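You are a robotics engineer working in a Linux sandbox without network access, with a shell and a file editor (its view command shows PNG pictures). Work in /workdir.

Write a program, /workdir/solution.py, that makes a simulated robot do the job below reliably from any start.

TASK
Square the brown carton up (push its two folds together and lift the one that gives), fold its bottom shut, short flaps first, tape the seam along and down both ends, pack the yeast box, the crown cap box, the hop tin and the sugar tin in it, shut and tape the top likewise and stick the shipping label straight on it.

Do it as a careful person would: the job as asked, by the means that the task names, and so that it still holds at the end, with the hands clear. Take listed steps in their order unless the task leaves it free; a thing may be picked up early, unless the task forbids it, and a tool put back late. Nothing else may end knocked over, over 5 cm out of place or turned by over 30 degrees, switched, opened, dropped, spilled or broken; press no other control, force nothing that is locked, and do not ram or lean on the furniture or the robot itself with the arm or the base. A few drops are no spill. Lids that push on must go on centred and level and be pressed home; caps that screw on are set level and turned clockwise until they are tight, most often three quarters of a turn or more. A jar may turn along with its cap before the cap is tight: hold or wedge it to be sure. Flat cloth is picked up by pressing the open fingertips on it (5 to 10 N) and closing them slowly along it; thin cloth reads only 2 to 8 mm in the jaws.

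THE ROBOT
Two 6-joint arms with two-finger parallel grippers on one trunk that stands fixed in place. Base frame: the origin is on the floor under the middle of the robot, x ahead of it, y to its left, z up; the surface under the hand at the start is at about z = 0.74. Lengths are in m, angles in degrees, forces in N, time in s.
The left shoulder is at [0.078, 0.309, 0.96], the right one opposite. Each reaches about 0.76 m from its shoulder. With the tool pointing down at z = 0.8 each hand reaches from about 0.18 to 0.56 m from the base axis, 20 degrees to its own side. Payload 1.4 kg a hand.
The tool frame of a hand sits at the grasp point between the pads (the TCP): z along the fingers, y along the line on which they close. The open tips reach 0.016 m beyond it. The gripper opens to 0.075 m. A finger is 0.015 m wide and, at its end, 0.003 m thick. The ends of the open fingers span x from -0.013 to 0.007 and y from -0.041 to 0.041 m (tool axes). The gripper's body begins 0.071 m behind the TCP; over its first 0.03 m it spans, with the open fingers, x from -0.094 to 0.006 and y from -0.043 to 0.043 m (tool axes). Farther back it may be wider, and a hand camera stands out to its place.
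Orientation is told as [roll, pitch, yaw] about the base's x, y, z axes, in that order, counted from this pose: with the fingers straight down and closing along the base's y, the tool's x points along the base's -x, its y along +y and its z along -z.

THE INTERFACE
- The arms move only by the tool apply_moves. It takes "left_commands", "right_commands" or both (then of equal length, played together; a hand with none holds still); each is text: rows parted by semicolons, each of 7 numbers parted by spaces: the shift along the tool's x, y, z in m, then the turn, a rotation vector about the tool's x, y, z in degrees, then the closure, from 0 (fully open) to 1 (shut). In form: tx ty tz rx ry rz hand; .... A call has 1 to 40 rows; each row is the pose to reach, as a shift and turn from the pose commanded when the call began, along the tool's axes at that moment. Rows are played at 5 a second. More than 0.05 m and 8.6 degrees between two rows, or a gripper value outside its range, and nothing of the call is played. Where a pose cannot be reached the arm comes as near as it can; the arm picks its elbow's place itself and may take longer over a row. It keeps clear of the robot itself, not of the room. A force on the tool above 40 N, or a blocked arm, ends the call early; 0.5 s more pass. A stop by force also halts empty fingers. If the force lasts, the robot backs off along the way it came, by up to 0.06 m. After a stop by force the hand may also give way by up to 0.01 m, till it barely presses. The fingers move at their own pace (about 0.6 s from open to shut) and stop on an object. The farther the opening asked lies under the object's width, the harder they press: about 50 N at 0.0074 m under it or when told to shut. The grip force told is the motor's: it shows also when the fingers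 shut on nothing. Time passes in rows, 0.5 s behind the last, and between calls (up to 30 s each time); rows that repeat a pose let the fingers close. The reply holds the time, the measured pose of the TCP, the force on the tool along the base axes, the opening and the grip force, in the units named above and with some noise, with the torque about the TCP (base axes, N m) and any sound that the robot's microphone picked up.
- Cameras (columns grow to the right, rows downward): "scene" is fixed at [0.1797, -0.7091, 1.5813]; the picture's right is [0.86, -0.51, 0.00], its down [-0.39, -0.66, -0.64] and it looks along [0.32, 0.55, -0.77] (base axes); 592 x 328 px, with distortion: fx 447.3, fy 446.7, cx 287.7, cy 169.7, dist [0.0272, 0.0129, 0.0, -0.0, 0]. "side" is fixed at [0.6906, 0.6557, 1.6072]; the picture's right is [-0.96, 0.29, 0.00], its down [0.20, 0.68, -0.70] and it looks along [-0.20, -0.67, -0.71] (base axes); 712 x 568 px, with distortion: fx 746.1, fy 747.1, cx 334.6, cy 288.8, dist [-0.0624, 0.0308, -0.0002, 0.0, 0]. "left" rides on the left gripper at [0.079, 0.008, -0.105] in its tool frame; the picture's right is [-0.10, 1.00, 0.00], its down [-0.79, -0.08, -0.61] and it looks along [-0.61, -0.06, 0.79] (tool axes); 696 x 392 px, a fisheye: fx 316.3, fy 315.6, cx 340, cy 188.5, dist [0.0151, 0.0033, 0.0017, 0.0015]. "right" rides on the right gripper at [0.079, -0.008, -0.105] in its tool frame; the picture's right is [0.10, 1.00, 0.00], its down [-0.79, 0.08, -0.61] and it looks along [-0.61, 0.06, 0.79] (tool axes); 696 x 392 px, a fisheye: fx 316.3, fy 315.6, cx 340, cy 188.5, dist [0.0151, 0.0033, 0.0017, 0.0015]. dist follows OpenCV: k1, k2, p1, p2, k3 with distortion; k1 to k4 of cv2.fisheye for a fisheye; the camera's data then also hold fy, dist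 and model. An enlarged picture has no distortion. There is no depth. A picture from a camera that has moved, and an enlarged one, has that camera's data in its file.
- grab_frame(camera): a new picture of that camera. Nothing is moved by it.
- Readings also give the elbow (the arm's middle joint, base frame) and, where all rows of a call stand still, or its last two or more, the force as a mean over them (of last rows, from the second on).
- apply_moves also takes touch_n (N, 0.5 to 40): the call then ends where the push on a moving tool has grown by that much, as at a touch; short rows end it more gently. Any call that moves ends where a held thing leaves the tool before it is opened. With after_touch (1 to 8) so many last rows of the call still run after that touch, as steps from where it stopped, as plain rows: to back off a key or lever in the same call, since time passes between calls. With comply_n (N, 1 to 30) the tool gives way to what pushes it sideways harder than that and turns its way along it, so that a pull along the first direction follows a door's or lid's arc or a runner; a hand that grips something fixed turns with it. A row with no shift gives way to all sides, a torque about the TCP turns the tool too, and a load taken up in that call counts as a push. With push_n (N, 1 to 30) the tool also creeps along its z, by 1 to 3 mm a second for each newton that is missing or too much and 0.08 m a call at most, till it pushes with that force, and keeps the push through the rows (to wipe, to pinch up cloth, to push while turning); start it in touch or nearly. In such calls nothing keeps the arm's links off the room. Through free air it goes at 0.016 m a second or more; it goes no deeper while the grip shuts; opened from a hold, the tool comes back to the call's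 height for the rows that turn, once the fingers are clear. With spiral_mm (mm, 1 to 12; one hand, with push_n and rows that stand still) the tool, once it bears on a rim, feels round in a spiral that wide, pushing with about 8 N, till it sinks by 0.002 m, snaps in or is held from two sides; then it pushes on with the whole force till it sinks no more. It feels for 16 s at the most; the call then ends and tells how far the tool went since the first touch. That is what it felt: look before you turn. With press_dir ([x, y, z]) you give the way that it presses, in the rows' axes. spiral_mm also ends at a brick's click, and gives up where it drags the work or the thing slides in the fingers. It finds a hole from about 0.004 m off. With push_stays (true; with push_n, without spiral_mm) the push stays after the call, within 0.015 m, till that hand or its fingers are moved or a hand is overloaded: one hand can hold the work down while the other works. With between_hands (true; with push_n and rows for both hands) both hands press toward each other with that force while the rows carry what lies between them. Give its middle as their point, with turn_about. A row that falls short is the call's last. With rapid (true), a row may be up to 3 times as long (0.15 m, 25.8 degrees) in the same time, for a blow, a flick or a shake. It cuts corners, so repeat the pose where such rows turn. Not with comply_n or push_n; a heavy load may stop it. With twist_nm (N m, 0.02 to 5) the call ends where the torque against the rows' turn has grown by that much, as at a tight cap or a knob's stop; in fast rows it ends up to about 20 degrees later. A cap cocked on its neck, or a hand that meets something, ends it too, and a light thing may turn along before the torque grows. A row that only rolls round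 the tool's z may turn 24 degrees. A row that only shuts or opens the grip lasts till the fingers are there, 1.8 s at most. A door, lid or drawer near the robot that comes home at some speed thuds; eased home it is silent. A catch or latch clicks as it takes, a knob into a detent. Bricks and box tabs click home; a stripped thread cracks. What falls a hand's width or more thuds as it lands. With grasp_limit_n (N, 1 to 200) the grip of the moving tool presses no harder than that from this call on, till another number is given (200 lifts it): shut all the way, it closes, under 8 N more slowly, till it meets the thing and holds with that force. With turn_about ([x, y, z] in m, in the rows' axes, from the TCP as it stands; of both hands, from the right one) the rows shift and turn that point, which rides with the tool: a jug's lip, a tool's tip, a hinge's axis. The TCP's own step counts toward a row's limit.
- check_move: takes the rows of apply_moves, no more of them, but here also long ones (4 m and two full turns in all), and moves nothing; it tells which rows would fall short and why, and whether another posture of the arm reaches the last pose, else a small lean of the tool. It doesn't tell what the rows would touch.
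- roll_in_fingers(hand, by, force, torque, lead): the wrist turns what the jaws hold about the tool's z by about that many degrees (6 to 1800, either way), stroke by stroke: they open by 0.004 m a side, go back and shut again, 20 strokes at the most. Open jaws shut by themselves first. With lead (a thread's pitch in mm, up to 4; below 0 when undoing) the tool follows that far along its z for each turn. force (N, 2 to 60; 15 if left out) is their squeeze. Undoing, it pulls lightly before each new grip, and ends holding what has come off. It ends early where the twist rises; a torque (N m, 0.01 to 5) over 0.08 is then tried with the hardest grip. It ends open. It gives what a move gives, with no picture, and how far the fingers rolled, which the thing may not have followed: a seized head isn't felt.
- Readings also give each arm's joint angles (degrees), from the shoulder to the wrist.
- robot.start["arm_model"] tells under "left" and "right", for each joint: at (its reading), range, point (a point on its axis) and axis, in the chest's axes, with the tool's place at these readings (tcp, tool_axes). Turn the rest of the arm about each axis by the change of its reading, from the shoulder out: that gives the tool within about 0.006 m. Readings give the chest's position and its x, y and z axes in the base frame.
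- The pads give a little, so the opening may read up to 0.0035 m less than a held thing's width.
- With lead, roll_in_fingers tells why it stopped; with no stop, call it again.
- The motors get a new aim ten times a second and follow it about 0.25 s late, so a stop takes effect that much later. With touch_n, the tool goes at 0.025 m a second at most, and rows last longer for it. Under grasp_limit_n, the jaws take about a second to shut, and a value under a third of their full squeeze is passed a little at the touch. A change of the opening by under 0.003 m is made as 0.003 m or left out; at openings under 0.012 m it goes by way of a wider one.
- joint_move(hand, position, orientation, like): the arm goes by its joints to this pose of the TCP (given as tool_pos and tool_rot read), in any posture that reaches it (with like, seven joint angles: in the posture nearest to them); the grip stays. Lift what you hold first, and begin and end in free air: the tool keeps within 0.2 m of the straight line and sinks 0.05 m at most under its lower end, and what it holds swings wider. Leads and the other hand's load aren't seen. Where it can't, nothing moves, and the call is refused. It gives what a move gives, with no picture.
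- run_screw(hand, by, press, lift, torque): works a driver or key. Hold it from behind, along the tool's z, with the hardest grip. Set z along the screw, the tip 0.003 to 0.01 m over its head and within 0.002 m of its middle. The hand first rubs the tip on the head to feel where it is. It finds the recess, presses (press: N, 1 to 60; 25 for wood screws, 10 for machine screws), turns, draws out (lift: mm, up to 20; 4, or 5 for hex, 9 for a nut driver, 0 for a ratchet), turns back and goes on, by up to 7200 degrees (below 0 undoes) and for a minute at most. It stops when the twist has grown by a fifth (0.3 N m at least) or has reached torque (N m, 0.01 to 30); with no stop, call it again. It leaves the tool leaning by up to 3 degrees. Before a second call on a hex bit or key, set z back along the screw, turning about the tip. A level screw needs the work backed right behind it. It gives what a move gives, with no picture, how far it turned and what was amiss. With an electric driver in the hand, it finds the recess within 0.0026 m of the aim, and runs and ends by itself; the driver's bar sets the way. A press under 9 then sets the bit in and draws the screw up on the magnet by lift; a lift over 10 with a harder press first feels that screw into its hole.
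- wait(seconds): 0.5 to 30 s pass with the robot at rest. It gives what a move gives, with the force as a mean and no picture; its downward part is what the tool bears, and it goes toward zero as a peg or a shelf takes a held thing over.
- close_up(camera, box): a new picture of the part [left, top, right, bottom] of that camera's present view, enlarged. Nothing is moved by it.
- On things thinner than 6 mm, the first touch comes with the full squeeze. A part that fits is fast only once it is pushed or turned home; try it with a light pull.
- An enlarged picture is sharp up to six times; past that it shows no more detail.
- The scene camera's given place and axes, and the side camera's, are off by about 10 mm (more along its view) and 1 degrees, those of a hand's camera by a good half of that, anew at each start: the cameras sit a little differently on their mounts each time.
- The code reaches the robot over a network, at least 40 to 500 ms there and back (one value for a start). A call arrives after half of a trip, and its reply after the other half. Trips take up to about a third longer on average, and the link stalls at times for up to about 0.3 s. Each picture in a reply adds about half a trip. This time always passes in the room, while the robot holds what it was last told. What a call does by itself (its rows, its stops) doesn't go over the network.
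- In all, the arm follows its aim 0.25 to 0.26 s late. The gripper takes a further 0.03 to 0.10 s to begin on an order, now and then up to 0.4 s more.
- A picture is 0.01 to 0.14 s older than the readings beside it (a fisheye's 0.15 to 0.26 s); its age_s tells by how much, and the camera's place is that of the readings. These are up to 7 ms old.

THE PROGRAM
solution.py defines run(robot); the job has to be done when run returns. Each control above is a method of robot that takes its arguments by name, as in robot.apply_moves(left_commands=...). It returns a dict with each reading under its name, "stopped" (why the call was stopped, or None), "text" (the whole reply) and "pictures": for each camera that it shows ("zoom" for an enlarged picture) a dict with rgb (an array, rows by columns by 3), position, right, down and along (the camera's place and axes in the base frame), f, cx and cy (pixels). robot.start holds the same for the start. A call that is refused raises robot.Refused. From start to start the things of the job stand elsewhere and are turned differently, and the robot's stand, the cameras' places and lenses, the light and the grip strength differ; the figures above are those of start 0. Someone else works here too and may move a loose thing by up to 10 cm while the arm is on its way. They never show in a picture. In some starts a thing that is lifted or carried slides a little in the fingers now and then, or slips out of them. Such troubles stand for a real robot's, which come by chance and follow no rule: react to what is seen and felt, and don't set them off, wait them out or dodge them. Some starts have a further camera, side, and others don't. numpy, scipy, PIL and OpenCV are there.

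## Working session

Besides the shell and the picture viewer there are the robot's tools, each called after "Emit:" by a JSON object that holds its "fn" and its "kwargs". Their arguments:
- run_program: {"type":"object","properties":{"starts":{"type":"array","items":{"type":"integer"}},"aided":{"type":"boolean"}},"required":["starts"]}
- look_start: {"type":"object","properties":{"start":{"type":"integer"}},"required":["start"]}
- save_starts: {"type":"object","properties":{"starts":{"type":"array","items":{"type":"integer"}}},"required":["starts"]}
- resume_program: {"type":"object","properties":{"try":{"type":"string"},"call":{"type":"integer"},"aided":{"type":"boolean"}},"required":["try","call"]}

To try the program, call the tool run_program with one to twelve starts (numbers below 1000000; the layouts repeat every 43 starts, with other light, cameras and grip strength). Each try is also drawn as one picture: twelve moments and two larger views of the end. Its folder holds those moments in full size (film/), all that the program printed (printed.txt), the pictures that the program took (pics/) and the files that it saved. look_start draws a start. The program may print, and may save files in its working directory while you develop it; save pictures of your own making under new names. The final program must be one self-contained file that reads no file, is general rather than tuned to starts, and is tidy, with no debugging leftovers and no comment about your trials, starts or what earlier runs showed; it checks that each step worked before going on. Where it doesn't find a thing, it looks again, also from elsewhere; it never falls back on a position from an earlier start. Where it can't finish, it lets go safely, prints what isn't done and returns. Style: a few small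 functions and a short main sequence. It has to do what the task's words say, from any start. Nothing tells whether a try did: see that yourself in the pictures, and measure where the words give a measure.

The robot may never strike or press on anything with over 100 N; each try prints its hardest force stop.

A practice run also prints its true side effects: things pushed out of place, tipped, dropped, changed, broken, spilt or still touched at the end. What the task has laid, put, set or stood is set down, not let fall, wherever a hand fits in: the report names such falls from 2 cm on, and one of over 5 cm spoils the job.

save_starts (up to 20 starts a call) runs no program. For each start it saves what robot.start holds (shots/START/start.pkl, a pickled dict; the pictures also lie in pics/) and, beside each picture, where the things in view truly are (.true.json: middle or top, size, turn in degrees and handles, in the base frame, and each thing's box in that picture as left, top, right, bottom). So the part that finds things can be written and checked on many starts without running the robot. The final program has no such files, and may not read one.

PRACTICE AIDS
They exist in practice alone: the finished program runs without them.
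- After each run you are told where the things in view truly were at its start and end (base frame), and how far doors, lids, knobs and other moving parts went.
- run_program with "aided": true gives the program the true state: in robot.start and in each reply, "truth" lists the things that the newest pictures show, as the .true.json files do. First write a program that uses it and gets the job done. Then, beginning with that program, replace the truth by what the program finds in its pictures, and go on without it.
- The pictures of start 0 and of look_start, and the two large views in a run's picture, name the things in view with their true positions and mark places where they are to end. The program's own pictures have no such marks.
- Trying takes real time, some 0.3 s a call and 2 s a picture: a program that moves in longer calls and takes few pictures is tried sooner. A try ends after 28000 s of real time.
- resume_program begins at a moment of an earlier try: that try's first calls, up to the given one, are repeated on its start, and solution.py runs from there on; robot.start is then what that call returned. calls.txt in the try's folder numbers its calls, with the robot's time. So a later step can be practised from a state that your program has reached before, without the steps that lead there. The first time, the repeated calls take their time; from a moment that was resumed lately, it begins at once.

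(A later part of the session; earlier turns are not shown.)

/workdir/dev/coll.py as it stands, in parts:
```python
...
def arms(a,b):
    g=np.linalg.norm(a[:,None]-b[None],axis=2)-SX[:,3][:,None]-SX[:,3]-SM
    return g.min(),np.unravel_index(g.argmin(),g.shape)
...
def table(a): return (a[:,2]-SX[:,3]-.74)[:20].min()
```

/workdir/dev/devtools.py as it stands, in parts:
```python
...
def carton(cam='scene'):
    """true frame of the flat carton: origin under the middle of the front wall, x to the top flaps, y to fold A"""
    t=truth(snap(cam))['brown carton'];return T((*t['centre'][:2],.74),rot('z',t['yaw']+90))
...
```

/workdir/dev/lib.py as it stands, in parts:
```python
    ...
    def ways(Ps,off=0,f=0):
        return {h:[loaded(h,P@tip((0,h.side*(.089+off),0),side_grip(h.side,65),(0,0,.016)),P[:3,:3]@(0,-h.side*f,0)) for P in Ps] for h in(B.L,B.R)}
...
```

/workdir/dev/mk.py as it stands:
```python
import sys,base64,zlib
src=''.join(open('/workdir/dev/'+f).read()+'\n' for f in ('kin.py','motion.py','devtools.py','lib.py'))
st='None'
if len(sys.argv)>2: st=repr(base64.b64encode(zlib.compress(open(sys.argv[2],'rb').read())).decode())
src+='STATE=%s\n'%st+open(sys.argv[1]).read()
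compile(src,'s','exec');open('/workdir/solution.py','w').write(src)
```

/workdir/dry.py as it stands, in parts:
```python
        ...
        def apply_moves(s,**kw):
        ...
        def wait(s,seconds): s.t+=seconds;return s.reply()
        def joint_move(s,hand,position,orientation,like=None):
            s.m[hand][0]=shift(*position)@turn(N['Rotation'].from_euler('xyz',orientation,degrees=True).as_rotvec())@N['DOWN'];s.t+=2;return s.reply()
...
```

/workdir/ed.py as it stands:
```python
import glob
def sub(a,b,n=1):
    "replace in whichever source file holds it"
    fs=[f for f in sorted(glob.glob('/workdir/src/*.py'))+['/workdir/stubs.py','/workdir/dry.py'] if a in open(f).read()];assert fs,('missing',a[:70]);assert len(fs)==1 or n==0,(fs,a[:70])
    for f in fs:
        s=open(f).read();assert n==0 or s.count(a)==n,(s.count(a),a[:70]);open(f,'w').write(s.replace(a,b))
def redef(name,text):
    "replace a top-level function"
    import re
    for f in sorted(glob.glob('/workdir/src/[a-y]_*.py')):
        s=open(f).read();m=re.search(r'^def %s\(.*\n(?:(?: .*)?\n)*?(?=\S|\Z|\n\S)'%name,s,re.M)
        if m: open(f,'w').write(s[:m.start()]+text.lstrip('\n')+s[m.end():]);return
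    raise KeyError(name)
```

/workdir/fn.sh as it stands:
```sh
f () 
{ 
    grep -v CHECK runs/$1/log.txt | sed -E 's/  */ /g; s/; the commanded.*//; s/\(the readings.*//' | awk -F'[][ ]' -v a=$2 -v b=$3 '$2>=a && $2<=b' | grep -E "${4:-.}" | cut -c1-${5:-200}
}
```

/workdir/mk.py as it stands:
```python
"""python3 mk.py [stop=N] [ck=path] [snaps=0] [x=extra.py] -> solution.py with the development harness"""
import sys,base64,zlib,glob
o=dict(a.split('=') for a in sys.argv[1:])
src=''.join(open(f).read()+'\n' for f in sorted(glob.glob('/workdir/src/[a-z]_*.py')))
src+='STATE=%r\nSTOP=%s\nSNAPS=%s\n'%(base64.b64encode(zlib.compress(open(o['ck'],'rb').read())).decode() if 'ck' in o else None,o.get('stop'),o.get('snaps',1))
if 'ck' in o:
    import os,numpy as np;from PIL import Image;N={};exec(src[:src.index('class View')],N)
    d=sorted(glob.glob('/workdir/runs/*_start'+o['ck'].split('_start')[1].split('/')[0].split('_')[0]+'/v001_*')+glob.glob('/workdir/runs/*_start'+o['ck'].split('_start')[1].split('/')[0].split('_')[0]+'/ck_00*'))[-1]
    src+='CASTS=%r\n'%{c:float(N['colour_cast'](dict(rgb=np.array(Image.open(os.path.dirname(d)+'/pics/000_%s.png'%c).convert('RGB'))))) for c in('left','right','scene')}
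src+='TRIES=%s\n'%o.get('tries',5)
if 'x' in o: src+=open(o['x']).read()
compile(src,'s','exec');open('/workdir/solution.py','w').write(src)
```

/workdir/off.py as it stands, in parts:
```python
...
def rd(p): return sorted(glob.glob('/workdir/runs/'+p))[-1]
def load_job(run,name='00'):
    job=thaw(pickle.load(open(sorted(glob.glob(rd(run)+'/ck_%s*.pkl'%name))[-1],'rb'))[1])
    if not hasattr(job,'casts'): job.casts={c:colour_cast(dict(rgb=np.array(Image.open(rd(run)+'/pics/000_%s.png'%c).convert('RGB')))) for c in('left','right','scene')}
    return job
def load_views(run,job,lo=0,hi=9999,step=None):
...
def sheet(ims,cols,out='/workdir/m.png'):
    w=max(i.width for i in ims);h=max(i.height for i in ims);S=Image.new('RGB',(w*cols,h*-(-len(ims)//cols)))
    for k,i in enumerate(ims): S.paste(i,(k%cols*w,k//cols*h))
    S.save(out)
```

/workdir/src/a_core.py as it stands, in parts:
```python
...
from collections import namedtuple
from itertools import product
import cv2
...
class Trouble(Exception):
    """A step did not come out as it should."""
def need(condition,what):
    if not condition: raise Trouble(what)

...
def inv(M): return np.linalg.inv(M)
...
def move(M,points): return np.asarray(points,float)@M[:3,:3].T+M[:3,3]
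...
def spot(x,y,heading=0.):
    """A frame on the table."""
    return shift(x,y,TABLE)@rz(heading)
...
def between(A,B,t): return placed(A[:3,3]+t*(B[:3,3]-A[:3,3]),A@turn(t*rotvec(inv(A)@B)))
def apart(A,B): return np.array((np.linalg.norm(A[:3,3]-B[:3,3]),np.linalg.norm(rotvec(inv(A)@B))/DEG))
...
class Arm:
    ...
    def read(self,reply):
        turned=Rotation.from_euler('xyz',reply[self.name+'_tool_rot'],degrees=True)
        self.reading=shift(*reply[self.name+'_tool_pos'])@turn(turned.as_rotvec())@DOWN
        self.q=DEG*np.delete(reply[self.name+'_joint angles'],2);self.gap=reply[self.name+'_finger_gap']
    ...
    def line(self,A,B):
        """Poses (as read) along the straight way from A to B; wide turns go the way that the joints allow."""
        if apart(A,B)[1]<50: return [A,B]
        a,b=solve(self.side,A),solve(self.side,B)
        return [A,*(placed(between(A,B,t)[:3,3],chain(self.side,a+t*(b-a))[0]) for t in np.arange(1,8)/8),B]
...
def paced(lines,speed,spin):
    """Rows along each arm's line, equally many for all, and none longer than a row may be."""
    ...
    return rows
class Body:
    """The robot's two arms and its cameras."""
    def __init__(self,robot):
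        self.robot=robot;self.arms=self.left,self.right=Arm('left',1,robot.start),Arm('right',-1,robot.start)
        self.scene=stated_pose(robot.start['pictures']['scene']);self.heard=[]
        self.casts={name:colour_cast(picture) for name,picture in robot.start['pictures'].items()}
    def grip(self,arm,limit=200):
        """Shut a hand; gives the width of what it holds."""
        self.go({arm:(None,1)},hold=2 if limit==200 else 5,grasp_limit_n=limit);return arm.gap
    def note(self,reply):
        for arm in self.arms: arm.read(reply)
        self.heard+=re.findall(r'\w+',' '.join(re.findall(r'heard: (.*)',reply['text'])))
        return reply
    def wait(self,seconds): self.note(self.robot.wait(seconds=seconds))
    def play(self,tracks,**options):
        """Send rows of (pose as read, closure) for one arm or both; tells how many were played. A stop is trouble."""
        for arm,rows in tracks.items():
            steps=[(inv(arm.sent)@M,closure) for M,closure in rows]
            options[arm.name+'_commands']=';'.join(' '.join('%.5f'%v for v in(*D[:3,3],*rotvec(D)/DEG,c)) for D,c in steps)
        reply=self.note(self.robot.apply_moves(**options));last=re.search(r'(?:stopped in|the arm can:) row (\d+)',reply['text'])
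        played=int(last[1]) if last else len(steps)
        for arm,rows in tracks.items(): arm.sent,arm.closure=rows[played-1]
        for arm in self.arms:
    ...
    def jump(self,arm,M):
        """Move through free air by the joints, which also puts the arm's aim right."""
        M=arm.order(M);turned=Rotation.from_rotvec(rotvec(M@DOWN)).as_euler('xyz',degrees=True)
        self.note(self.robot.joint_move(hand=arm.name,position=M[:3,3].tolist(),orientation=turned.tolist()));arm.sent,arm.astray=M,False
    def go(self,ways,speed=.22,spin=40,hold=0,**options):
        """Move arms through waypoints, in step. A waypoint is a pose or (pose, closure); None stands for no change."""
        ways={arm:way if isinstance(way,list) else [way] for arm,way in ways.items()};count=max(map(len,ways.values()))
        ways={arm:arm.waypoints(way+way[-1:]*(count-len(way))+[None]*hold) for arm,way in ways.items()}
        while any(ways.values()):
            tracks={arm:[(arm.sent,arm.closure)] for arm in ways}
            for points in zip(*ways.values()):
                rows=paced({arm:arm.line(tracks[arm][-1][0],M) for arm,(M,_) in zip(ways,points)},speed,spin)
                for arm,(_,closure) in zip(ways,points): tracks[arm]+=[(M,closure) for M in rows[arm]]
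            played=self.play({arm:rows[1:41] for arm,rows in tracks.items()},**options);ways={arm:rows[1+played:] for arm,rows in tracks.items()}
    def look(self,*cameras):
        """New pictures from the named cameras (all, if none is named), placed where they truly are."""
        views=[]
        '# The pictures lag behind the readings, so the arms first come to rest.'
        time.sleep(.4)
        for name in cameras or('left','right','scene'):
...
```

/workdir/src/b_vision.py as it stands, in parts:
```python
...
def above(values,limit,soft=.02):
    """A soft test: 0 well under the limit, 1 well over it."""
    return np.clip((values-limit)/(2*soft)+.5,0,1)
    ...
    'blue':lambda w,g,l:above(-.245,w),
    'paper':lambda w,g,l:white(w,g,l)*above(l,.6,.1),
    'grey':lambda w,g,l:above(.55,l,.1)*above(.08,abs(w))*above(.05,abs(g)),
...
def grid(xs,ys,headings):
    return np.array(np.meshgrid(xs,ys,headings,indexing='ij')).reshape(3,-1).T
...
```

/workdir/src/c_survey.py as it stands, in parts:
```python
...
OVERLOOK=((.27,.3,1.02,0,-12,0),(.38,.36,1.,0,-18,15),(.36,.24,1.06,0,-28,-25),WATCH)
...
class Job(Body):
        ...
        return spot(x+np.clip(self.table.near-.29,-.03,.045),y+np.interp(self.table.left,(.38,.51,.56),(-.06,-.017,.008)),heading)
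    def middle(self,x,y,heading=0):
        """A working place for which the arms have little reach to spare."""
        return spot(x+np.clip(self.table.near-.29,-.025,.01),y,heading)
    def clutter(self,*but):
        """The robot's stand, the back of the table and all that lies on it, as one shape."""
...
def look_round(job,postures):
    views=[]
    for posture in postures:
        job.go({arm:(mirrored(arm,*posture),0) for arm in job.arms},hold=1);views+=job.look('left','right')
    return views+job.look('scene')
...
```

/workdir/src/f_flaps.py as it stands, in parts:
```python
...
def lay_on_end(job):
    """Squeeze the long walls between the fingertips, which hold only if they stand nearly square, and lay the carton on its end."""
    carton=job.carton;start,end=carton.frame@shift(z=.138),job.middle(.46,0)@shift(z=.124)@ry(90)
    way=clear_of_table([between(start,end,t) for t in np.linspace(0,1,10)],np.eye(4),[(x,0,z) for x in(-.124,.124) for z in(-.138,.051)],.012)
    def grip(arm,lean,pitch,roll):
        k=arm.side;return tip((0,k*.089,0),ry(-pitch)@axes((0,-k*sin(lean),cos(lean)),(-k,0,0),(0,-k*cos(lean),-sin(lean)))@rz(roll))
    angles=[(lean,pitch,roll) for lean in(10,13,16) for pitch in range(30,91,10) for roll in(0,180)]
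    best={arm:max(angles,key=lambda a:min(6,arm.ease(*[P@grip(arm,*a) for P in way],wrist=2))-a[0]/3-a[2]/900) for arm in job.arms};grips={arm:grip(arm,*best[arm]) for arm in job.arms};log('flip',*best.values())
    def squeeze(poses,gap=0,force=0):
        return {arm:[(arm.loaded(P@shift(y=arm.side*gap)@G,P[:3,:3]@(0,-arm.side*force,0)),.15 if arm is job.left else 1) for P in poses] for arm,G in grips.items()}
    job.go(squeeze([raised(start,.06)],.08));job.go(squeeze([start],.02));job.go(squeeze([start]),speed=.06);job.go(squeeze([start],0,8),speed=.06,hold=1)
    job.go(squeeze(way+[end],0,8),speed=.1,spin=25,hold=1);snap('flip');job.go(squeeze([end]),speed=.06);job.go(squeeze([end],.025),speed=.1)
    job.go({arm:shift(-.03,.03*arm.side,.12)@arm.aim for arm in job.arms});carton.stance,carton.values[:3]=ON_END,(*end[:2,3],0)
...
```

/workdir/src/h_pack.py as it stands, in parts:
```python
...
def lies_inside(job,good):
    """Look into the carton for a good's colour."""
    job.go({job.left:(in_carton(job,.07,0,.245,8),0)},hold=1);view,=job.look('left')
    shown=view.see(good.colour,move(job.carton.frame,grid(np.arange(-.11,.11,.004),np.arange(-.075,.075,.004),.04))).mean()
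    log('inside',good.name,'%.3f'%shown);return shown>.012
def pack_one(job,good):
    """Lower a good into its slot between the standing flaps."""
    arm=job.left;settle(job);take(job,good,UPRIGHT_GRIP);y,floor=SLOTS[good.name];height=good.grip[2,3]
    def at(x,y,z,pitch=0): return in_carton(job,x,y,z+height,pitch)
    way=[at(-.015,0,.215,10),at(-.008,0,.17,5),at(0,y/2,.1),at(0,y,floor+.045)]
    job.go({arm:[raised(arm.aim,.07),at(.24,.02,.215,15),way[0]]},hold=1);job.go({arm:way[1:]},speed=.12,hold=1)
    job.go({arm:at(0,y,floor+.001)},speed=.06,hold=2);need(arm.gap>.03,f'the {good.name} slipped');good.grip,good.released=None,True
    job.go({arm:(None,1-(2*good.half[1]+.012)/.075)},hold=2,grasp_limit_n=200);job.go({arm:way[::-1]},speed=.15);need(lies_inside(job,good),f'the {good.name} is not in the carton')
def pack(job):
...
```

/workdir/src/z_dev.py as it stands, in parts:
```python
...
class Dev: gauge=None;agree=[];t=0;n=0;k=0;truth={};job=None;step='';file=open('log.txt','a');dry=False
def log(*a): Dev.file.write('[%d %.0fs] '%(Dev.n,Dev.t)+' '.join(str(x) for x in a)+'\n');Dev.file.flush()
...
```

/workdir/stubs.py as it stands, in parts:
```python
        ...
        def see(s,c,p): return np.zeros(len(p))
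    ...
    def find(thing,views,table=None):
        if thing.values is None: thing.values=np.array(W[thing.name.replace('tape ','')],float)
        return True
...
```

```bash
cd /workdir && awk 'NR>=240 && NR<=256' runs/073_start60/log.txt | cut -c1-260; echo; grep -h -A3 "find carton" runs/073_start{61,65,66,69,76,77,80,81}/log.txt | grep -A3 "(4[3-9][0-9] -\?[0-9]*) (-\?[0-9] " | grep "find\|L (" | cut -c1-170 | head -40; echo; . ./fn.sh; f 073*72 490 504 . 220 | head -30;  grep -m1 -A22 "TROUBLE" runs/073_start72/log.txt | cut -c1-250 | tail -12; f 073*64 280 299 'find|inside|grip' 200; grep -h "inside" runs/07[23]*/log.txt | awk '{print $4,$NF}' | sort | awk '{a[$1]=a[$1]" "$2} END{for(k in a) print k,a[k]}'; rm -f runs/073_start60/calls.txt; head -300 runs/073_start60/log.txt > /tmp/l60 && cp /tmp/l60 runs/073_start60/log_head.txt; df -h /workdir | tail -1
```

```text
[226 438s] STEP 7 turn_over
[227 445s]   play 28  L (290 261 1068) e(0 1 -2) 0deg F(0 -1 -1) g75.1 q(-1 -25 109 69 62 -58) R (289 -260 1069) e(-1 0 0) 0deg F(0 0 0) g74.7 q(-1 -30 110 67 62 -62)
[230 445s]   find carton [0.83] 0.83 (432 23) (-14 88 2 3 5 3) moved (-2 6) ERR (0 3) -1 bbf90 bw92 fbf90 lbf95 lw88 rbf96
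[230 445s] flip (16, 50, 0) (13, 50, 180)
[231 451s]   play 18  L (472 202 941) e(0 0 1) 0deg F(-7 -5 2) g64.0 q(-10 60 62 87 11 17) R (385 -157 941) e(0 -1 1) 1deg F(-1 -1 1) g0.0 q(1 -5 162 -50 24 -69)
[232 452s]   play 2  L (457 143 882) e(-1 -1 1) 0deg F(6 5 -2) g64.0 q(-3 63 70 68 8 24) R (400 -99 885) e(0 -1 5) 1deg F(1 -1 4) g0.0 q(14 24 160 -84 37 -62)
[233 454s]   play 2  L (453 124 877) e(0 -1 -4) 0deg F(7 6 -4) g64.0 q(0 59 80 50 7 37) R (403 -78 882) e(-1 0 1) 0deg F(-2 0 0) g0.0 q(19 26 158 -84 41 -60)
[234 455s]   play 3  L (451 121 877) e(8 14 -3) 2deg F(7 10 -4) g64.0 q(0 59 80 50 7 38) R (401 -74 884) e(5 -14 -9) 4deg F(-1 -7 -1) g0.0 q(19 25 158 -84 40 -60)
[235 462s]   play 30  L (438 101 875) e(7 14 5) 2deg F(-2 6 1) g64.0 q(2 58 86 71 10 102) R (436 -101 866) e(3 -15 -8) 4deg F(-2 -4 -1) g0.0 q(5 50 84 59 9 -66)
[236 462s]    snap s236_turn_over_flip bbf90 bw92 fbf90 lbf94 lw88
[237 463s]   play 2  L (437 102 869) e(-1 -2 2) 0deg F(3 3 -2) g64.0 q(2 59 86 71 11 102) R (435 -105 864) e(-2 -1 -2) 1deg F(-6 4 2) g0.0 q(5 51 84 61 9 -68)
[238 464s]   play 2  L (438 129 869) e(0 0 2) 0deg F(-6 -4 2) g64.0 q(-2 62 82 83 14 91) R (436 -129 869) e(-1 0 2) 0deg F(1 0 -1) g0.0 q(1 55 77 79 10 -84)
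[239 466s]   play 3  L (409 158 989) e(1 -1 2) 0deg F(-2 -2 -2) g64.0 q(-6 35 96 87 15 98) R (410 -156 985) e(3 3 -1) 0deg F(5 -4 0) g0.0 q(-3 33 84 86 12 -76)
[240 473s]   play 31  L (291 260 1070) e(0 0 0) 0deg F(0 1 0) g75.1 q(-1 -25 108 70 61 -58) R (290 -260 1071) e(-1 0 1) 0deg F(0 0 -1) g75.1 q(-2 -30 110 67 62 -63)
[243 473s]   find carton [0.76] 0.76 (430 -1) (-3 90 10 -6 -2 10) moved (-5 -1) ERR (-2 -1) -90 bbf90 bw92 fbf90 lbf94 lw88
[244 478s]   play 15  R (297 -328 970) e(-3 2 0) 0deg F(0 0 1) g75.1 q(-10 -22 124 51 84 -10) L (257 -82 928) e(-2 -2 3) 1deg F(0 3 0) g52.9 q(78 21 109 22 150 60)
[245 479s]   play 4  L (283 -84 914) e(0 0 0) 0deg F(0 -1 1) g52.9 q(74 24 110 14 149 54) left hand out of reach, approached as far as the arm can: row 2 (row 2: the arm would meet the robot's body; short by 0.005 m and 0.0 degrees)

[260 529s]   find carton [0.85] 0.85 (430 -1) (-3 90 11 -1 0 10) moved (-5 -1) ERR (0 1) 89 bbf90 bw92 fbf90 lbf94 lw88
[261 535s]   play 15  R (300 -329 972) e(0 1 2) 0deg F(2 1 3) g75.0 q(-8 -22 124 51 87 -8) L (260 -76 925) e(2 2 0) 0deg F(2 4 0) g52.9 q(78 20 110 20 154 54)
[262 536s]   play 4  L (287 -78 910) e(-2 2 2) 0deg F(0 5 0) g52.9 q(75 23 112 11 152 48) left hand out of reach, approached as far as the arm can: row 2 (row 2: the arm 
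[263 537s]   play 2  L (287 -78 911) e(0 0 0) 0deg F(0 0 0) g52.9 q(75 23 112 11 152 48) left hand out of reach, approached as far as the arm can: row 1 (row 1: the arm w
[261 504s]   find carton [0.82] 0.82 (430 -1) (-5 88 7 0 0 8) moved (-5 -1) ERR (-2 -1) 89 bbf90 bw92 fbf90 lbf93 lw88
[262 509s]   play 15  R (300 -329 971) e(0 1 1) 0deg F(-1 0 1) g75.0 q(-8 -20 124 52 86 -9) L (256 -73 928) e(-1 1 3) 0deg F(1 1 2) g53.0 q(80 18 111 21 155 57)
[263 510s]   play 4  L (297 -78 906) e(-4 -1 6) 0deg F(-1 5 -2) g53.0 q(74 22 114 5 151 46) left hand out of reach, approached as far as the arm can: row 3 (row 3: the ar
[264 511s]   play 1  L (297 -79 905) e(-4 -1 6) 0deg F(0 0 -1) g53.0 q(74 22 114 6 151 46)
[25 25s]   find carton [0.97] 0.97 (469 87) (-5 2 0 0 0 0) moved (0 0) ERR (0 0) -0 
[25 25s]   find tape gun [0.8] 0.80 (586 -429) (5) moved False ERR (1 3) -0 
[25 25s]   find label [0.83] 0.82 (728 -244) (36) moved False ERR (2 3) -2 
[25 25s]   find yeast box [0.78] 0.78 (289 254) (-35) moved False ERR (0 -1) -0 
[53 84s]   find carton [0.81] 0.81 (468 87) (-5 2 0 0 0 0) moved (-1 1) ERR (-1 1) 0 
[54 90s]   play 18  L (394 199 764) e(8 5 4) 2deg F(3 2 1) g0.0 q(11 38 105 32 80 10) R (400 -120 768) e(14 10 9) 4deg F(2 3 2) g0.0 q(21 42 98 32 80 22)
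[55 91s]   play 2  L (392 199 810) e(-1 0 -4) 0deg F(0 0 -2) g0.0 q(11 33 103 40 80 10) R (400 -118 816) e(0 2 -2) 0deg F(7 3 -2) g0.0 q(21 36 95 41 80 22)
[58 91s]   find carton [0.89] 0.89 (401 42) (0 2 0 0 0 0) moved (11 9) ERR (0 0) 0 
[254 500s]   find carton [0.86] 0.86 (431 1) (-4 89 7 2 1 6) moved (-4 1) ERR (-1 0) 89 bbf90 bw92 fbf90 lbf94 lw88
[255 505s]   play 15  R (301 -329 970) e(1 1 1) 1deg F(2 1 0) g74.9 q(-9 -20 123 50 85 -8) L (260 -74 926) e(2 1 1) 0deg F(0 2 0) g52.9 q(80 19 111 19 152 56)
[256 506s]   play 4  L (299 -79 905) e(-4 -1 5) 0deg F(1 1 2) g52.9 q(74 22 113 3 150 46) left hand out of reach, approached as far as the arm can: row 3 (row 3: the arm 
[257 507s]   play 1  L (299 -79 906) e(-4 -1 5) 1deg F(0 0 1) g52.9 q(74 22 113 3 150 47)

[490 835s] play 9 R (634 -289 829) e(-1 0 3) 0deg F(-6 0 3) g33.6 q(0 46 111 -36 73 -101)
[491 836s] play 3 R (634 -290 828) e(-2 -1 -3) 0deg F(-1 0 -1) g9.2 q(0 46 110 -34 73 -102)
[492 838s] play 3 {'grasp_limit_n': 200} R (636 -289 831) e(0 0 1) 1deg F(-1 -1 1) g0.1 q(0 46 110 -35 73 -101)
[493 840s] play 11 R (579 -311 880) e(2 0 -3) 0deg F(3 1 -1) g0.1 q(-3 30 125 -33 70 -103)
[494 844s] play 14 R (408 71 938) e(1 0 4) 0deg F(0 -3 0) g0.1 q(63 54 55 55 150 -22)
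[495 844s] snap s495_stick_label_hanging bbf90 btf90 bw92 fbf90 ftf90 lbf90 ltf96 lw88 rtf95
[496 848s] play 16 R (391 76 863) e(1 0 15) 1deg F(-1 -3 4) g0.1 q(66 59 63 46 152 -17)
[497 850s] play 7 R (390 74 866) e(0 -2 -3) 1deg F(0 1 -1) g11.1 q(66 59 63 47 151 -17)
[498 852s] play 12 R (341 91 922) e(0 0 -1) 0deg F(1 -1 -1) g11.1 q(71 58 50 70 152 -6)
[498 852s] play 14 R (341 91 922) e(0 0 -1) 0deg F(1 -1 -1) g11.1 q(71 58 50 70 152 -6)
[498 852s] TROUBLE Traceback (most recent call last):
[499 852s] snap s499_stick_label_trouble bbf90 btf90 bw92 ftf90 lbf90 ltf96 lw88 rtf95
[501 859s] play 22 {'grasp_limit_n': 200} L (331 418 999) e(1 -1 0) 1deg F(0 0 0) g74.8 q(-26 -4 102 61 80 -24) R (296 -331 1037) e(0 0 0) 54deg F(-2 3 -3) g11.1 q(-18 -8 100 88 61 -89) right hand out of reach, approache
[502 860s] play 34 {'grasp_limit_n': 200} L (331 419 999) e(1 -1 0) 1deg F(-1 0 1) g74.8 q(-26 -4 102 61 80 -24) R (298 -294 1055) e(0 0 0) 54deg F(-4 0 -4) g11.1 q(-9 -10 97 88 62 -79) right hand out of reach, approache
[503 863s] play 33 {'grasp_limit_n': 200} L (331 418 999) e(1 -1 0) 1deg F(0 -1 1) g74.8 q(-26 -4 102 61 80 -24) R (282 -118 1131) e(0 0 0) 54deg F(-2 -2 -3) g11.1 q(32 -1 71 88 71 -36) right hand out of reach, approache
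[503 863s] play 29 {'grasp_limit_n': 200} L (331 418 999) e(1 -1 0) 1deg F(0 -1 1) g74.8 q(-26 -4 102 61 80 -24) R (282 -118 1131) e(0 0 0) 54deg F(-2 -2 -3) g11.1 q(32 -1 71 88 71 -36) right hand out of reach, approache
[503 863s] TROUBLE Traceback (most recent call last):
[504 863s] snap s504_stick_label_trouble bbf90 btf90 bw92 ftf90 lbf90 ltf96 lw88 rtf95 rw88
    played=self.play({arm:rows[1:41] for arm,rows in tracks.items()},**options);ways={arm:rows[1+played:] for arm,rows in tracks.items()}
  File "solution.py", line 1037, in play
    try: return _play(self,tracks,**o)
                ~~~~~^^^^^^^^^^^^^^^^^
  File "solution.py", line 171, in play
    reply=self.note(self.robot.apply_moves(**options));last=re.search(r'(?:stopped in|the arm can:) row (\d+)',reply['text'])
                    ~~~~~~~~~~~~~~~~~~~~~~^^^^^^^^^^^
  File "solution.py", line 1017, in call
    r=getattr(s.robot,name)(**kw);Dev.n+=1;Dev.t=r.get('time_s',Dev.t);Dev.last=r
           ~~~~~~~~~~~~^^
[287 598s] find carton [0.75] 0.75 (358 -28) (87 86 -14 -2 -17 1) moved (-1 0) ERR (1 1) -0 btf-15 bw92 ftf-18 lbf92 lw88 rbf92 rw88
[287 598s] grip yeast box (0, 0, 0)
[289 604s] find yeast box [0.74] 0.74 (354 318) (0) moved (1 1) ERR (3 2) 1 
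[298 626s] inside yeast box 0.003
crown  0.095 0.101 0.104 0.110 0.110 0.111 0.111 0.114 0.115 0.115 0.117 0.118 0.119 0.119 0.127 0.128 0.129 0.130 0.130 0.134
hop  0.044 0.046 0.048 0.049 0.050 0.051 0.052 0.052 0.053 0.054 0.054 0.055 0.055 0.056 0.057 0.057 0.058 0.060 0.063 0.067
sugar  0.000 0.017 0.018 0.018 0.019 0.023 0.029 0.029 0.029 0.031 0.032 0.032 0.032 0.034 0.035 0.036 0.036 0.038 0.039 0.044 0.057
yeast  0.002 0.003 0.004 0.004 0.006 0.021 0.029 0.031 0.033 0.034 0.034 0.034 0.036 0.037 0.039 0.040 0.041 0.041 0.043 0.045 0.045 0.045 0.045 0.047 0.049
/dev/vda        252G   11G   71G  14% /
```

```bash
cd /workdir && grep -A28 -m1 "TROUBLE" runs/073_start72/log.txt | tail -8 | cut -c1-300; grep "Refused" runs/073_start72/log.txt | cut -c1-260 | sort | uniq -c; tail -28 runs/073_start72/calls.txt | head -5 | cut -c1-1500; grep -H "inside \(yeast box 0.0[012]\|sugar tin 0.0[01]\)" runs/07[23]*/log.txt | cut -c1-100;  cat > /tmp/a.py <<'E'
from off import *
import re as _re
ims=[]
for f in sorted(glob.glob('/workdir/runs/07[23]*/log.txt')):
    if 'start60' in f: continue
    run=f.split('/')[-2]
    for n,name,val in _re.findall(r'\[(\d+) \d+s\] inside (\w+) \w+ ([\d.]+)',open(f).read()):
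        if float(val)<.022:
            p=rd(run)+'/v%03d_left.png'%int(n);im=Image.open(p).crop((170,0,530,270)).resize((300,225));ImageDraw.Draw(im).text((2,2),'%s %s %s'%(run,name,val),fill='yellow');ims.append(im)
sheet(ims[:12],4)
E
python3 - < /tmp/a.py
```

```text
           ~~~~~~~~~~~~^^
Refused: the controller broke the call off; the robot may have moved

[499 852s]    snap s499_stick_label_trouble bbf90 btf90 bw92 ftf90 lbf90 ltf96 lw88 rtf95
[501 859s]   play 22 {'grasp_limit_n': 200} L (331 418 999) e(1 -1 0) 1deg F(0 0 0) g74.8 q(-26 -4 102 61 80 -24) R (296 -331 1037) e(0 0 0) 54deg F(-2 3 -3) g11.1 q(-18 -8 100 88 61 -89) right hand out of reach, approached as far as the arm can: row 4 (row 4: joint 4 at its end (1 is at the shoulde
      6 Refused: row 1 steps farther than a row can; nothing moved
      2 Refused: the controller broke the call off; the robot may have moved
490 835.2 s apply_moves
491 836.4 s apply_moves
492 837.5 s apply_moves
493 840.3 s apply_moves
494 843.6 s apply_moves
runs/072_start53/log.txt:[363 745s] inside sugar tin 0.018
runs/072_start54/log.txt:[359 630s] inside sugar tin 0.000
runs/072_start54/log.txt:[374 659s] inside sugar tin 0.018
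runs/072_start59/log.txt:[301 549s] inside yeast box 0.021
runs/072_start73/log.txt:[293 550s] inside yeast box 0.029
runs/073_start61/log.txt:[362 710s] inside sugar tin 0.017
runs/073_start64/log.txt:[298 626s] inside yeast box 0.003
runs/073_start64/log.txt:[320 657s] inside yeast box 0.006
runs/073_start64/log.txt:[351 700s] inside yeast box 0.004
runs/073_start64/log.txt:[382 743s] inside yeast box 0.002
runs/073_start64/log.txt:[413 786s] inside yeast box 0.004
runs/073_start65/log.txt:[378 704s] inside sugar tin 0.019
```

View /workdir/m.png

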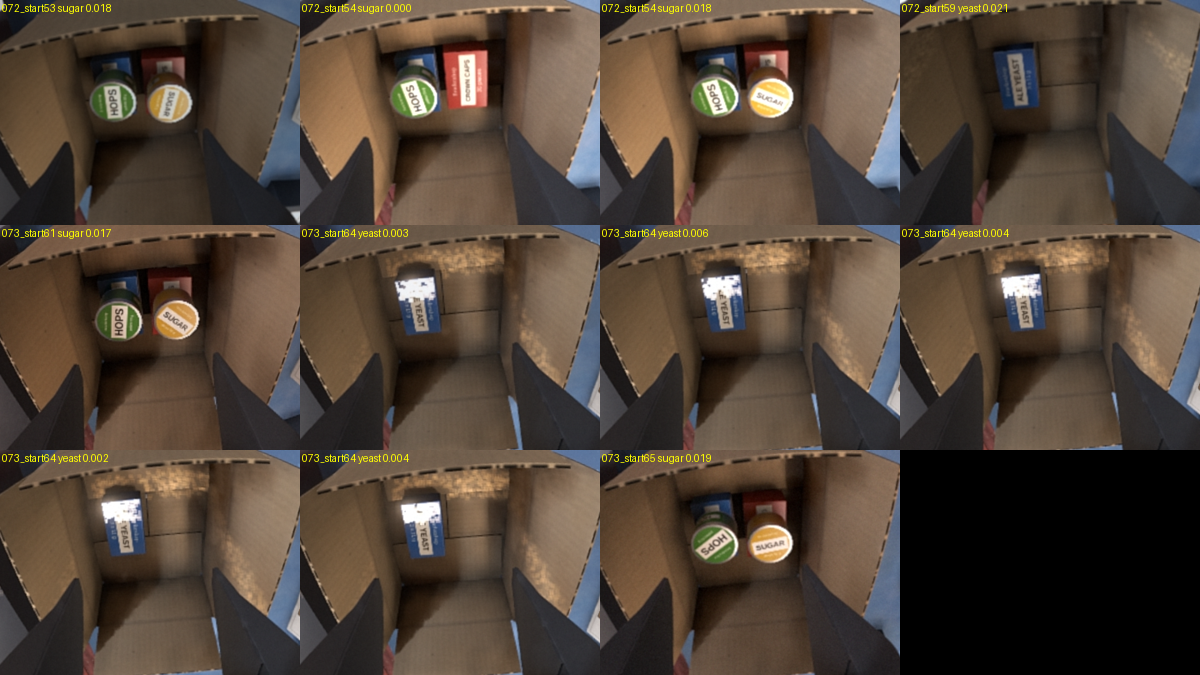

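```bash
cd /workdir && cat > /tmp/e.py <<'E'
from ed import *
sub("from itertools import product","from itertools import islice,product")
sub('''class Body:
''','''def bridged(last,rows):
    """The rows that follow the poses `last`, with steps split where they are too long; each comes with the number of the row that it leads to."""
    for number,row in enumerate(rows,1):
        count=int(max((apart(A,B)/(.0495,8.55)).max() for A,(B,_) in zip(last,row)))+1
        for k in range(count): yield number,[(between(A,B,(k+1)/count),closure) for A,(B,closure) in zip(last,row)]
        last=[M for M,_ in row]
class Body:
''')
sub('''        while any(ways.values()):
            tracks={arm:[(arm.sent,arm.closure)] for arm in ways}
            for points in zip(*ways.values()):
                rows=paced({arm:arm.line(tracks[arm][-1][0],M) for arm,(M,_) in zip(ways,points)},speed,spin)
                for arm,(_,closure) in zip(ways,points): tracks[arm]+=[(M,closure) for M in rows[arm]]
            played=self.play({arm:rows[1:41] for arm,rows in tracks.items()},**options);ways={arm:rows[1+played:] for arm,rows in tracks.items()}
''','''        tracks={arm:[(arm.sent,arm.closure)] for arm in ways}
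        for points in zip(*ways.values()):
            steps=paced({arm:arm.line(tracks[arm][-1][0],M) for arm,(M,_) in zip(ways,points)},speed,spin)
            for arm,(_,closure) in zip(ways,points): tracks[arm]+=[(M,closure) for M in steps[arm]]
        rows=list(zip(*tracks.values()))[1:]
        '# A row that is out of reach ends its call; the next call goes on behind that row.'
        while rows:
            numbers,call=zip(*islice(bridged([arm.sent for arm in ways],rows),40))
            rows=rows[numbers[self.play(dict(zip(ways,zip(*call))),**options)-1]:]
''')
sub('''        reply=self.note(self.robot.apply_moves(**options));last=re.search''','''        reply=self.call('apply_moves',**options);last=re.search''')
sub('''        self.note(self.robot.joint_move(hand=arm.name,position=M[:3,3].tolist(),orientation=turned.tolist()));arm.sent''','''        self.call('joint_move',hand=arm.name,position=M[:3,3].tolist(),orientation=turned.tolist());arm.sent''')
sub('''    def wait(self,seconds): self.note(self.robot.wait(seconds=seconds))
''','''    def wait(self,seconds): self.note(self.robot.wait(seconds=seconds))
    def call(self,control,**arguments):
        """Use a control that moves the arms. A refusal is trouble, and the arms may have moved all the same."""
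        try: return self.note(getattr(self.robot,control)(**arguments))
        except self.robot.Refused as refusal:
            self.wait(.5)
            for arm in self.arms: arm.sent,arm.astray=arm.reading,True
            raise Trouble(refusal) from refusal
''')
sub('''    def middle(self,x,y,heading=0):
        """A working place for which the arms have little reach to spare."""
        return spot(x+np.clip(self.table.near-.29,-.025,.01),y,heading)
''','')
sub("job.middle(.46,0)@shift","spot(np.clip(job.table.far-.1,.435,.46),0)@shift")
sub("""    'paper':lambda""","""    'bluish':lambda w,g,l:above(-.08,w),
    'paper':lambda""")
sub('''    """Look into the carton for a good's colour."""''','''    """Look into the carton for a good's colour. With no table in view, even a pale blue counts."""''')
sub("shown=view.see(good.colour,move(","colour='bluish' if good.colour=='blue' else good.colour\n    shown=view.see(colour,move(")
sub("return shown>.012","return shown>.007")
sub(""";need(lies_inside(job,good),f'the {good.name} is not in the carton')""","""
    '# Glare may hide its colour; then it must not show anywhere else.'
    need(lies_inside(job,good) or not good.find(look_round(job,OVERLOOK),job.table),f'the {good.name} is not in the carton')""")
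sub("            r=getattr(s.robot,name)(**kw);Dev.n+=1","            if Dev.n>1300: raise SystemExit('too many calls')\n            r=getattr(s.robot,name)(**kw);Dev.n+=1")
E
python3 - < /tmp/e.py; grep -n "middle(" src/*.py; python3 mk.py && python3 dry.py 12,17,3,28,8,25 | cut -c1-420; cat > /tmp/a.py <<'E'
from off import *
import re as _re
for run in ('073_start64','072_start59','073_start61','073_start66','072_start54'):
    job=load_job(run,'08');out=[]
    for n,name,val in _re.findall(r'\[(\d+) \d+s\] inside (\w+) \w+ ([\d.]+)',open(rd(run)+'/log.txt').read()):
        v=load_views(run,job,int(n),int(n))[0];P=move(job.carton.frame,grid(np.arange(-.11,.11,.004),np.arange(-.075,.075,.004),.04))
        b=v.see('bluish',P).ravel();far=move(inv(job.carton.frame),P)[:,1]<-.0
        out.append('%s %s b%.3f other half %.4f y%.3f g%.3f r%.3f'%(name,val,b.mean(),(b*far).mean(),*[v.see(c,P).mean() for c in('yellow','green','red')]))
    print(run,*out[:4],sep='\n  ')
E
python3 - < /tmp/a.py
```

```text
start 12: 411 calls 782 s 2square right table 0| 3splay_ left clamp -5| 6tape_s left carton -14| 7turn_o left clamp -4| 7turn_o right clamp -5| 9pack left carton 0| 12tape_s left carton -16| 12tape_s gun-carton 5
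start 17: 412 calls 787 s 2square right table 0| 6tape_s left carton -14| 7turn_o left clamp -4| 7turn_o right clamp -5| 7turn_o left carton -13| 9pack left carton 0| 12tape_s left carton -16| 12tape_s gun-carton 5| 14stick_ right clamp -4
start 3: 428 calls 809 s 1clear_ left beam -9| 2square right table 1| 2square right gun -6| 6tape_s right beam 7| 6tape_s left carton -15| 7turn_o left clamp -4| 7turn_o right clamp -6| 9pack left carton 0| 12tape_s left carton -15| 12tape_s gun-card -5| 12tape_s gun-carton 4| 13return right beam 7
start 28: 445 calls 845 s 1clear_ rake yeast box 1| 2square right table 1| 2square right clamp -6| 3splay_ left clamp -17| 3splay_ left carton -2| 6tape_s left carton -14| 7turn_o left clamp -4| 7turn_o right clamp -5| 7turn_o left carton -14| 8splay_ left clamp -9| 9pack left clamp -11| 9pack left carton 0| 12tape_s left carton -16| 12tape_s gun-carton 5
start 8: 429 calls 805 s 2square right table 0| 6tape_s right beam 7| 6tape_s left carton -15| 7turn_o left clamp -4| 7turn_o right clamp -6| 7turn_o left carton -12| 9pack left carton 0| 12tape_s left carton -15| 12tape_s gun-card -6| 12tape_s gun-carton 4| 13return right beam 7
start 25: 410 calls 788 s 2square right table 0| 3splay_ left clamp -4| 6tape_s left carton -15| 6tape_s right clamp -6| 7turn_o left clamp -4| 7turn_o right clamp -6| 7turn_o left carton -14| 9pack left carton 0| 12tape_s left carton -15| 12tape_s right clamp -6| 12tape_s gun-card -5| 12tape_s gun-carton 4
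073_start64
  yeast 0.003 b0.045 other half 0.0000 y0.000 g0.000 r0.000
  yeast 0.006 b0.046 other half 0.0000 y0.000 g0.000 r0.000
  yeast 0.004 b0.045 other half 0.0000 y0.000 g0.000 r0.000
  yeast 0.002 b0.045 other half 0.0000 y0.000 g0.000 r0.000
072_start59
  yeast 0.021 b0.080 other half 0.0000 y0.000 g0.000 r0.000
  hop 0.044 b0.017 other half 0.0000 y0.000 g0.044 r0.120
  sugar 0.036 b0.016 other half 0.0000 y0.036 g0.055 r0.050
073_start61
  yeast 0.045 b0.086 other half 0.0000 y0.000 g0.000 r0.001
  hop 0.048 b0.024 other half 0.0000 y0.000 g0.047 r0.136
  sugar 0.017 b0.023 other half 0.0000 y0.017 g0.048 r0.069
073_start66
  yeast 0.047 b0.094 other half 0.0000 y0.000 g0.000 r0.000
  hop 0.057 b0.024 other half 0.0000 y0.000 g0.057 r0.120
  sugar 0.036 b0.023 other half 0.0000 y0.036 g0.063 r0.051
072_start54
  yeast 0.036 b0.088 other half 0.0000 y0.000 g0.000 r0.000
  hop 0.049 b0.027 other half 0.0000 y0.000 g0.048 r0.109
  sugar 0.000 b0.027 other half 0.0000 y0.000 g0.049 r0.113
  sugar 0.018 b0.027 other half 0.0000 y0.018 g0.060 r0.053
```

```bash
cd /workdir; python3 mk.py
```

```text
(no output)
```

Emit:
{"fn": "run_program", "kwargs": {"starts": [82,83,84,103,88,91,95,114,128,89,111,118], "aided": true}}

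```text
start 82: the program ran to its end; ended at 991 s after 506 calls; force stops 0; side effects: none; picture: runs/074_start82/film.png
truly, at the start (base frame, m): brown carton middle [0.406, 0.029, 0.742], turned -87.0 degrees; yeast box middle [0.584, 0.262, 0.755], turned -57.0 degrees; brown carton inside top [0.362, 0.027, 0.828], turned -87.0 degrees; crown cap box middle [0.342, 0.308, 0.76], turned -25.0 degrees; hop tin middle [0.278, 0.194, 0.76], turned 132.0 degrees; sugar tin middle [0.599, 0.024, 0.759], turned -179.0 degrees; shipping label middle [0.658, -0.27, 0.815], turned -68.0 degrees; brown carton left bottom flap middle [0.315, 0.06, 0.749], turned to 0.0 degrees (shut 90.0, open 0.0); brown carton left wall middle [0.405, 0.064, 0.749], turned to 2.0 degrees (shut 90.0, open 0.0); brown carton back bottom flap middle [0.32, -0.145, 0.752], turned to 0.0 degrees (shut 90.0, open 0.0); brown carton right bottom flap middle [0.325, -0.18, 0.745], turned to -0.0 degrees (shut 90.0, open 0.0); brown carton front bottom flap middle [0.312, 0.025, 0.742], turned to 0.0 degrees (shut 90.0, open 0.0); brown carton left top flap middle [0.494, 0.068, 0.749], turned to 0.0 degrees (shut 90.0, open 0.0); brown carton back wall middle [0.414, -0.14, 0.752], turned to 178.0 degrees (shut 90.0, open 0.0); brown carton right wall middle [0.415, -0.176, 0.745], turned to 2.0 degrees (shut 90.0, open 0.0); brown carton front top flap middle [0.5, 0.033, 0.742], turned to 0.0 degrees (shut 90.0, open 0.0)
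truly, at the end (base frame, m): brown carton middle [0.461, 0.107, 0.792], turned -16.0 degrees; yeast box middle [0.427, -0.009, 0.762], turned -17.0 degrees; brown carton inside top [0.437, 0.024, 0.748], turned -16.0 degrees; crown cap box middle [0.45, 0.051, 0.767], turned -17.0 degrees; hop tin middle [0.427, -0.011, 0.797], turned 116.0 degrees; sugar tin middle [0.449, 0.052, 0.806], turned 163.0 degrees; shipping label middle [0.46, 0.064, 0.845], turned -109.0 degrees; brown carton left top flap middle [0.365, 0.047, 0.835], turned to 95.1 degrees (shut 90.0, open 0.0); brown carton front top flap middle [0.449, 0.066, 0.843], turned to 90.4 degrees (shut 90.0, open 0.0); brown carton left wall middle [0.323, 0.057, 0.792], turned to 87.7 degrees (shut 90.0, open 0.0); brown carton back top flap middle [0.431, -0.02, 0.843], turned to 90.2 degrees (shut 90.0, open 0.0); brown carton back wall middle [0.418, -0.061, 0.792], turned to 92.3 degrees (shut 90.0, open 0.0); red tape gun middle [0.399, -0.45, 0.769], turned 4.0 degrees; brown carton left bottom flap middle [0.365, 0.047, 0.745], turned to 89.7 degrees (shut 90.0, open 0.0); brown carton front bottom flap middle [0.449, 0.066, 0.742], turned to 90.0 degrees (shut 90.0, open 0.0); brown carton right top flap middle [0.515, -0.001, 0.835], turned to 95.4 degrees (shut 90.0, open 0.0)
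truly, parts that move: brown carton left bottom flap turns from 90 (shut) to 0 (open) degrees: 0 at the start, -5.9 to 156.7 on the way, 89.7 at the end; brown carton left wall turns from 90 (shut) to 0 (open) degrees: 2 at the start, 2 to 130.4 on the way, 87.7 at the end; brown carton back bottom flap turns from 90 (shut) to 0 (open) degrees: 0 at the start, -37.4 to 90.4 on the way, 90 at the end; brown carton right bottom flap turns from 90 (shut) to 0 (open) degrees: -0 at the start, -4.1 to 158 on the way, 89.8 at the end; brown carton front bottom flap turns from 90 (shut) to 0 (open) degrees: 0 at the start, -36.6 to 90.4 on the way, 90 at the end; brown carton left top flap turns from 90 (shut) to 0 (open) degrees: 0 at the start, 0 to 156.8 on the way, 95.1 at the end; brown carton back wall turns from 90 (shut) to 0 (open) degrees: 178 at the start, 49.6 to 178 on the way, 92.3 at the end; brown carton right wall turns from 90 (shut) to 0 (open) degrees: 2 at the start, 2 to 130.4 on the way, 87.7 at the end

start 83: the program ran to its end; ended at 872 s after 511 calls; force stops 0; side effects: none; picture: runs/074_start83/film.png
truly, at the start (base frame, m): brown carton middle [0.422, 0.008, 0.742], turned -78.0 degrees; yeast box middle [0.268, 0.241, 0.755], turned 22.0 degrees; brown carton inside top [0.379, -0.001, 0.828], turned -78.0 degrees; crown cap box middle [0.534, 0.356, 0.76], turned 162.0 degrees; hop tin middle [0.519, 0.244, 0.76], turned -47.0 degrees; sugar tin middle [0.385, 0.201, 0.759], turned 17.0 degrees; shipping label middle [0.644, -0.37, 0.815], turned -62.0 degrees; brown carton front bottom flap middle [0.33, -0.011, 0.742], turned to 0.0 degrees (shut 90.0, open 0.0); brown carton back bottom flap middle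 [0.365, -0.177, 0.752], turned to 0.0 degrees (shut 90.0, open 0.0); brown carton left bottom flap middle [0.327, 0.024, 0.749], turned to 0.0 degrees (shut 90.0, open 0.0); brown carton right bottom flap middle [0.376, -0.211, 0.745], turned to -0.0 degrees (shut 90.0, open 0.0); brown carton back wall middle [0.457, -0.158, 0.752], turned to 178.0 degrees (shut 90.0, open 0.0); brown carton left wall middle [0.415, 0.042, 0.749], turned to 2.0 degrees (shut 90.0, open 0.0); brown carton right wall middle [0.464, -0.193, 0.745], turned to 2.0 degrees (shut 90.0, open 0.0); brown carton front top flap middle [0.514, 0.027, 0.742], turned to 0.0 degrees (shut 90.0, open 0.0); brown carton left top flap middle [0.503, 0.061, 0.749], turned to 0.0 degrees (shut 90.0, open 0.0)
truly, at the end (base frame, m): brown carton middle [0.451, 0.102, 0.792], turned -15.0 degrees; yeast box middle [0.429, -0.018, 0.762], turned -14.0 degrees; brown carton inside top [0.428, 0.018, 0.748], turned -15.0 degrees; crown cap box middle [0.442, 0.043, 0.765], turned 165.0 degrees; hop tin middle [0.424, -0.017, 0.797], turned -62.0 degrees; sugar tin middle [0.439, 0.044, 0.804], turned 1.0 degrees; shipping label middle [0.455, 0.058, 0.845], turned -105.0 degrees; brown carton left top flap middle [0.355, 0.039, 0.835], turned to 95.0 degrees (shut 90.0, open 0.0); brown carton front top flap middle [0.439, 0.06, 0.843], turned to 90.3 degrees (shut 90.0, open 0.0); brown carton left wall middle [0.313, 0.049, 0.792], turned to 87.8 degrees (shut 90.0, open 0.0); brown carton back top flap middle [0.422, -0.026, 0.843], turned to 90.2 degrees (shut 90.0, open 0.0); brown carton back wall middle [0.411, -0.067, 0.792], turned to 92.2 degrees (shut 90.0, open 0.0); brown carton left bottom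 flap middle [0.355, 0.039, 0.745], turned to 89.7 degrees (shut 90.0, open 0.0); red tape gun middle [0.399, -0.501, 0.769], turned 5.0 degrees; brown carton right top flap middle [0.507, -0.005, 0.836], turned to 94.6 degrees (shut 90.0, open 0.0); brown carton front bottom flap middle [0.439, 0.06, 0.742], turned to 90.0 degrees (shut 90.0, open 0.0)
truly, parts that move: brown carton front bottom flap turns from 90 (shut) to 0 (open) degrees: 0 at the start, -32.9 to 90.4 on the way, 90 at the end; brown carton back bottom flap turns from 90 (shut) to 0 (open) degrees: 0 at the start, -43.5 to 90.4 on the way, 90 at the end; brown carton left bottom flap turns from 90 (shut) to 0 (open) degrees: 0 at the start, -4.5 to 157.4 on the way, 89.7 at the end; brown carton right bottom flap turns from 90 (shut) to 0 (open) degrees: -0 at the start, -3.6 to 156.9 on the way, 89.7 at the end; brown carton back wall turns from 90 (shut) to 0 (open) degrees: 178 at the start, 47.5 to 178 on the way, 92.2 at the end; brown carton left wall turns from 90 (shut) to 0 (open) degrees: 2 at the start, 1.9 to 132.5 on the way, 87.8 at the end; brown carton right wall turns from 90 (shut) to 0 (open) degrees: 2 at the start, 2 to 132.5 on the way, 87.8 at the end; brown carton front top flap turns from 90 (shut) to 0 (open) degrees: 0 at the start, -34 to 90.4 on the way, 90.3 at the end

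start 84: the program ran to its end; ended at 985 s after 550 calls; force stops 0; side effects: none; picture: runs/074_start84/film.png
truly, at the start (base frame, m): brown carton middle [0.38, -0.075, 0.742], turned -90.0 degrees; yeast box middle [0.264, 0.137, 0.755], turned -170.0 degrees; brown carton inside top [0.335, -0.075, 0.828], turned -90.0 degrees; crown cap box middle [0.451, 0.154, 0.76], turned 13.0 degrees; hop tin middle [0.585, 0.001, 0.76], turned -12.0 degrees; sugar tin middle [0.348, 0.22, 0.759], turned -66.0 degrees; shipping label middle [0.565, -0.43, 0.815], turned -90.0 degrees; brown carton front bottom flap middle [0.286, -0.075, 0.742], turned to 0.0 degrees (shut 90.0, open 0.0); brown carton left bottom flap middle [0.29, -0.04, 0.749], turned to 0.0 degrees (shut 90.0, open 0.0); brown carton back bottom flap middle [0.286, -0.245, 0.752], turned to 0.0 degrees (shut 90.0, open 0.0); brown carton left wall middle [0.38, -0.04, 0.749], turned to 2.0 degrees (shut 90.0, open 0.0); brown carton back wall middle [0.38, -0.245, 0.752], turned to 178.0 degrees (shut 90.0, open 0.0); brown carton right bottom flap middle [0.29, -0.28, 0.745], turned to -0.0 degrees (shut 90.0, open 0.0); brown carton right wall middle [0.38, -0.28, 0.745], turned to 2.0 degrees (shut 90.0, open 0.0); brown carton front top flap middle [0.474, -0.075, 0.742], turned to 0.0 degrees (shut 90.0, open 0.0); brown carton left top flap middle [0.47, -0.04, 0.749], turned to 0.0 degrees (shut 90.0, open 0.0)
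truly, at the end (base frame, m): brown carton middle [0.444, 0.11, 0.792], turned -16.0 degrees; yeast box middle [0.42, -0.008, 0.761], turned 165.0 degrees; brown carton inside top [0.419, 0.027, 0.748], turned -16.0 degrees; hop tin middle [0.414, -0.008, 0.795], turned -31.0 degrees; sugar tin middle [0.435, 0.053, 0.805], turned -83.0 degrees; shipping label middle [0.437, 0.067, 0.845], turned -108.0 degrees; brown carton left top flap middle [0.347, 0.05, 0.835], turned to 95.6 degrees (shut 90.0, open 0.0); brown carton front top flap middle [0.432, 0.069, 0.843], turned to 90.2 degrees (shut 90.0, open 0.0); brown carton left wall middle [0.305, 0.06, 0.792], turned to 87.7 degrees (shut 90.0, open 0.0); brown carton back top flap middle [0.413, -0.017, 0.843], turned to 90.1 degrees (shut 90.0, open 0.0); brown carton back wall middle [0.401, -0.058, 0.792], turned to 92.3 degrees (shut 90.0, open 0.0); brown carton left bottom flap middle [0.347, 0.05, 0.747], turned to 91.2 degrees (shut 90.0, open 0.0); brown carton right top flap middle [0.498, 0.002, 0.836], turned to 94.6 degrees (shut 90.0, open 0.0); brown carton front bottom flap middle [0.432, 0.069, 0.742], turned to 90.0 degrees (shut 90.0, open 0.0); brown carton back bottom flap middle [0.413, -0.017, 0.742], turned to 90.0 degrees (shut 90.0, open 0.0); red tape gun middle [0.398, -0.553, 0.769], turned 4.0 degrees
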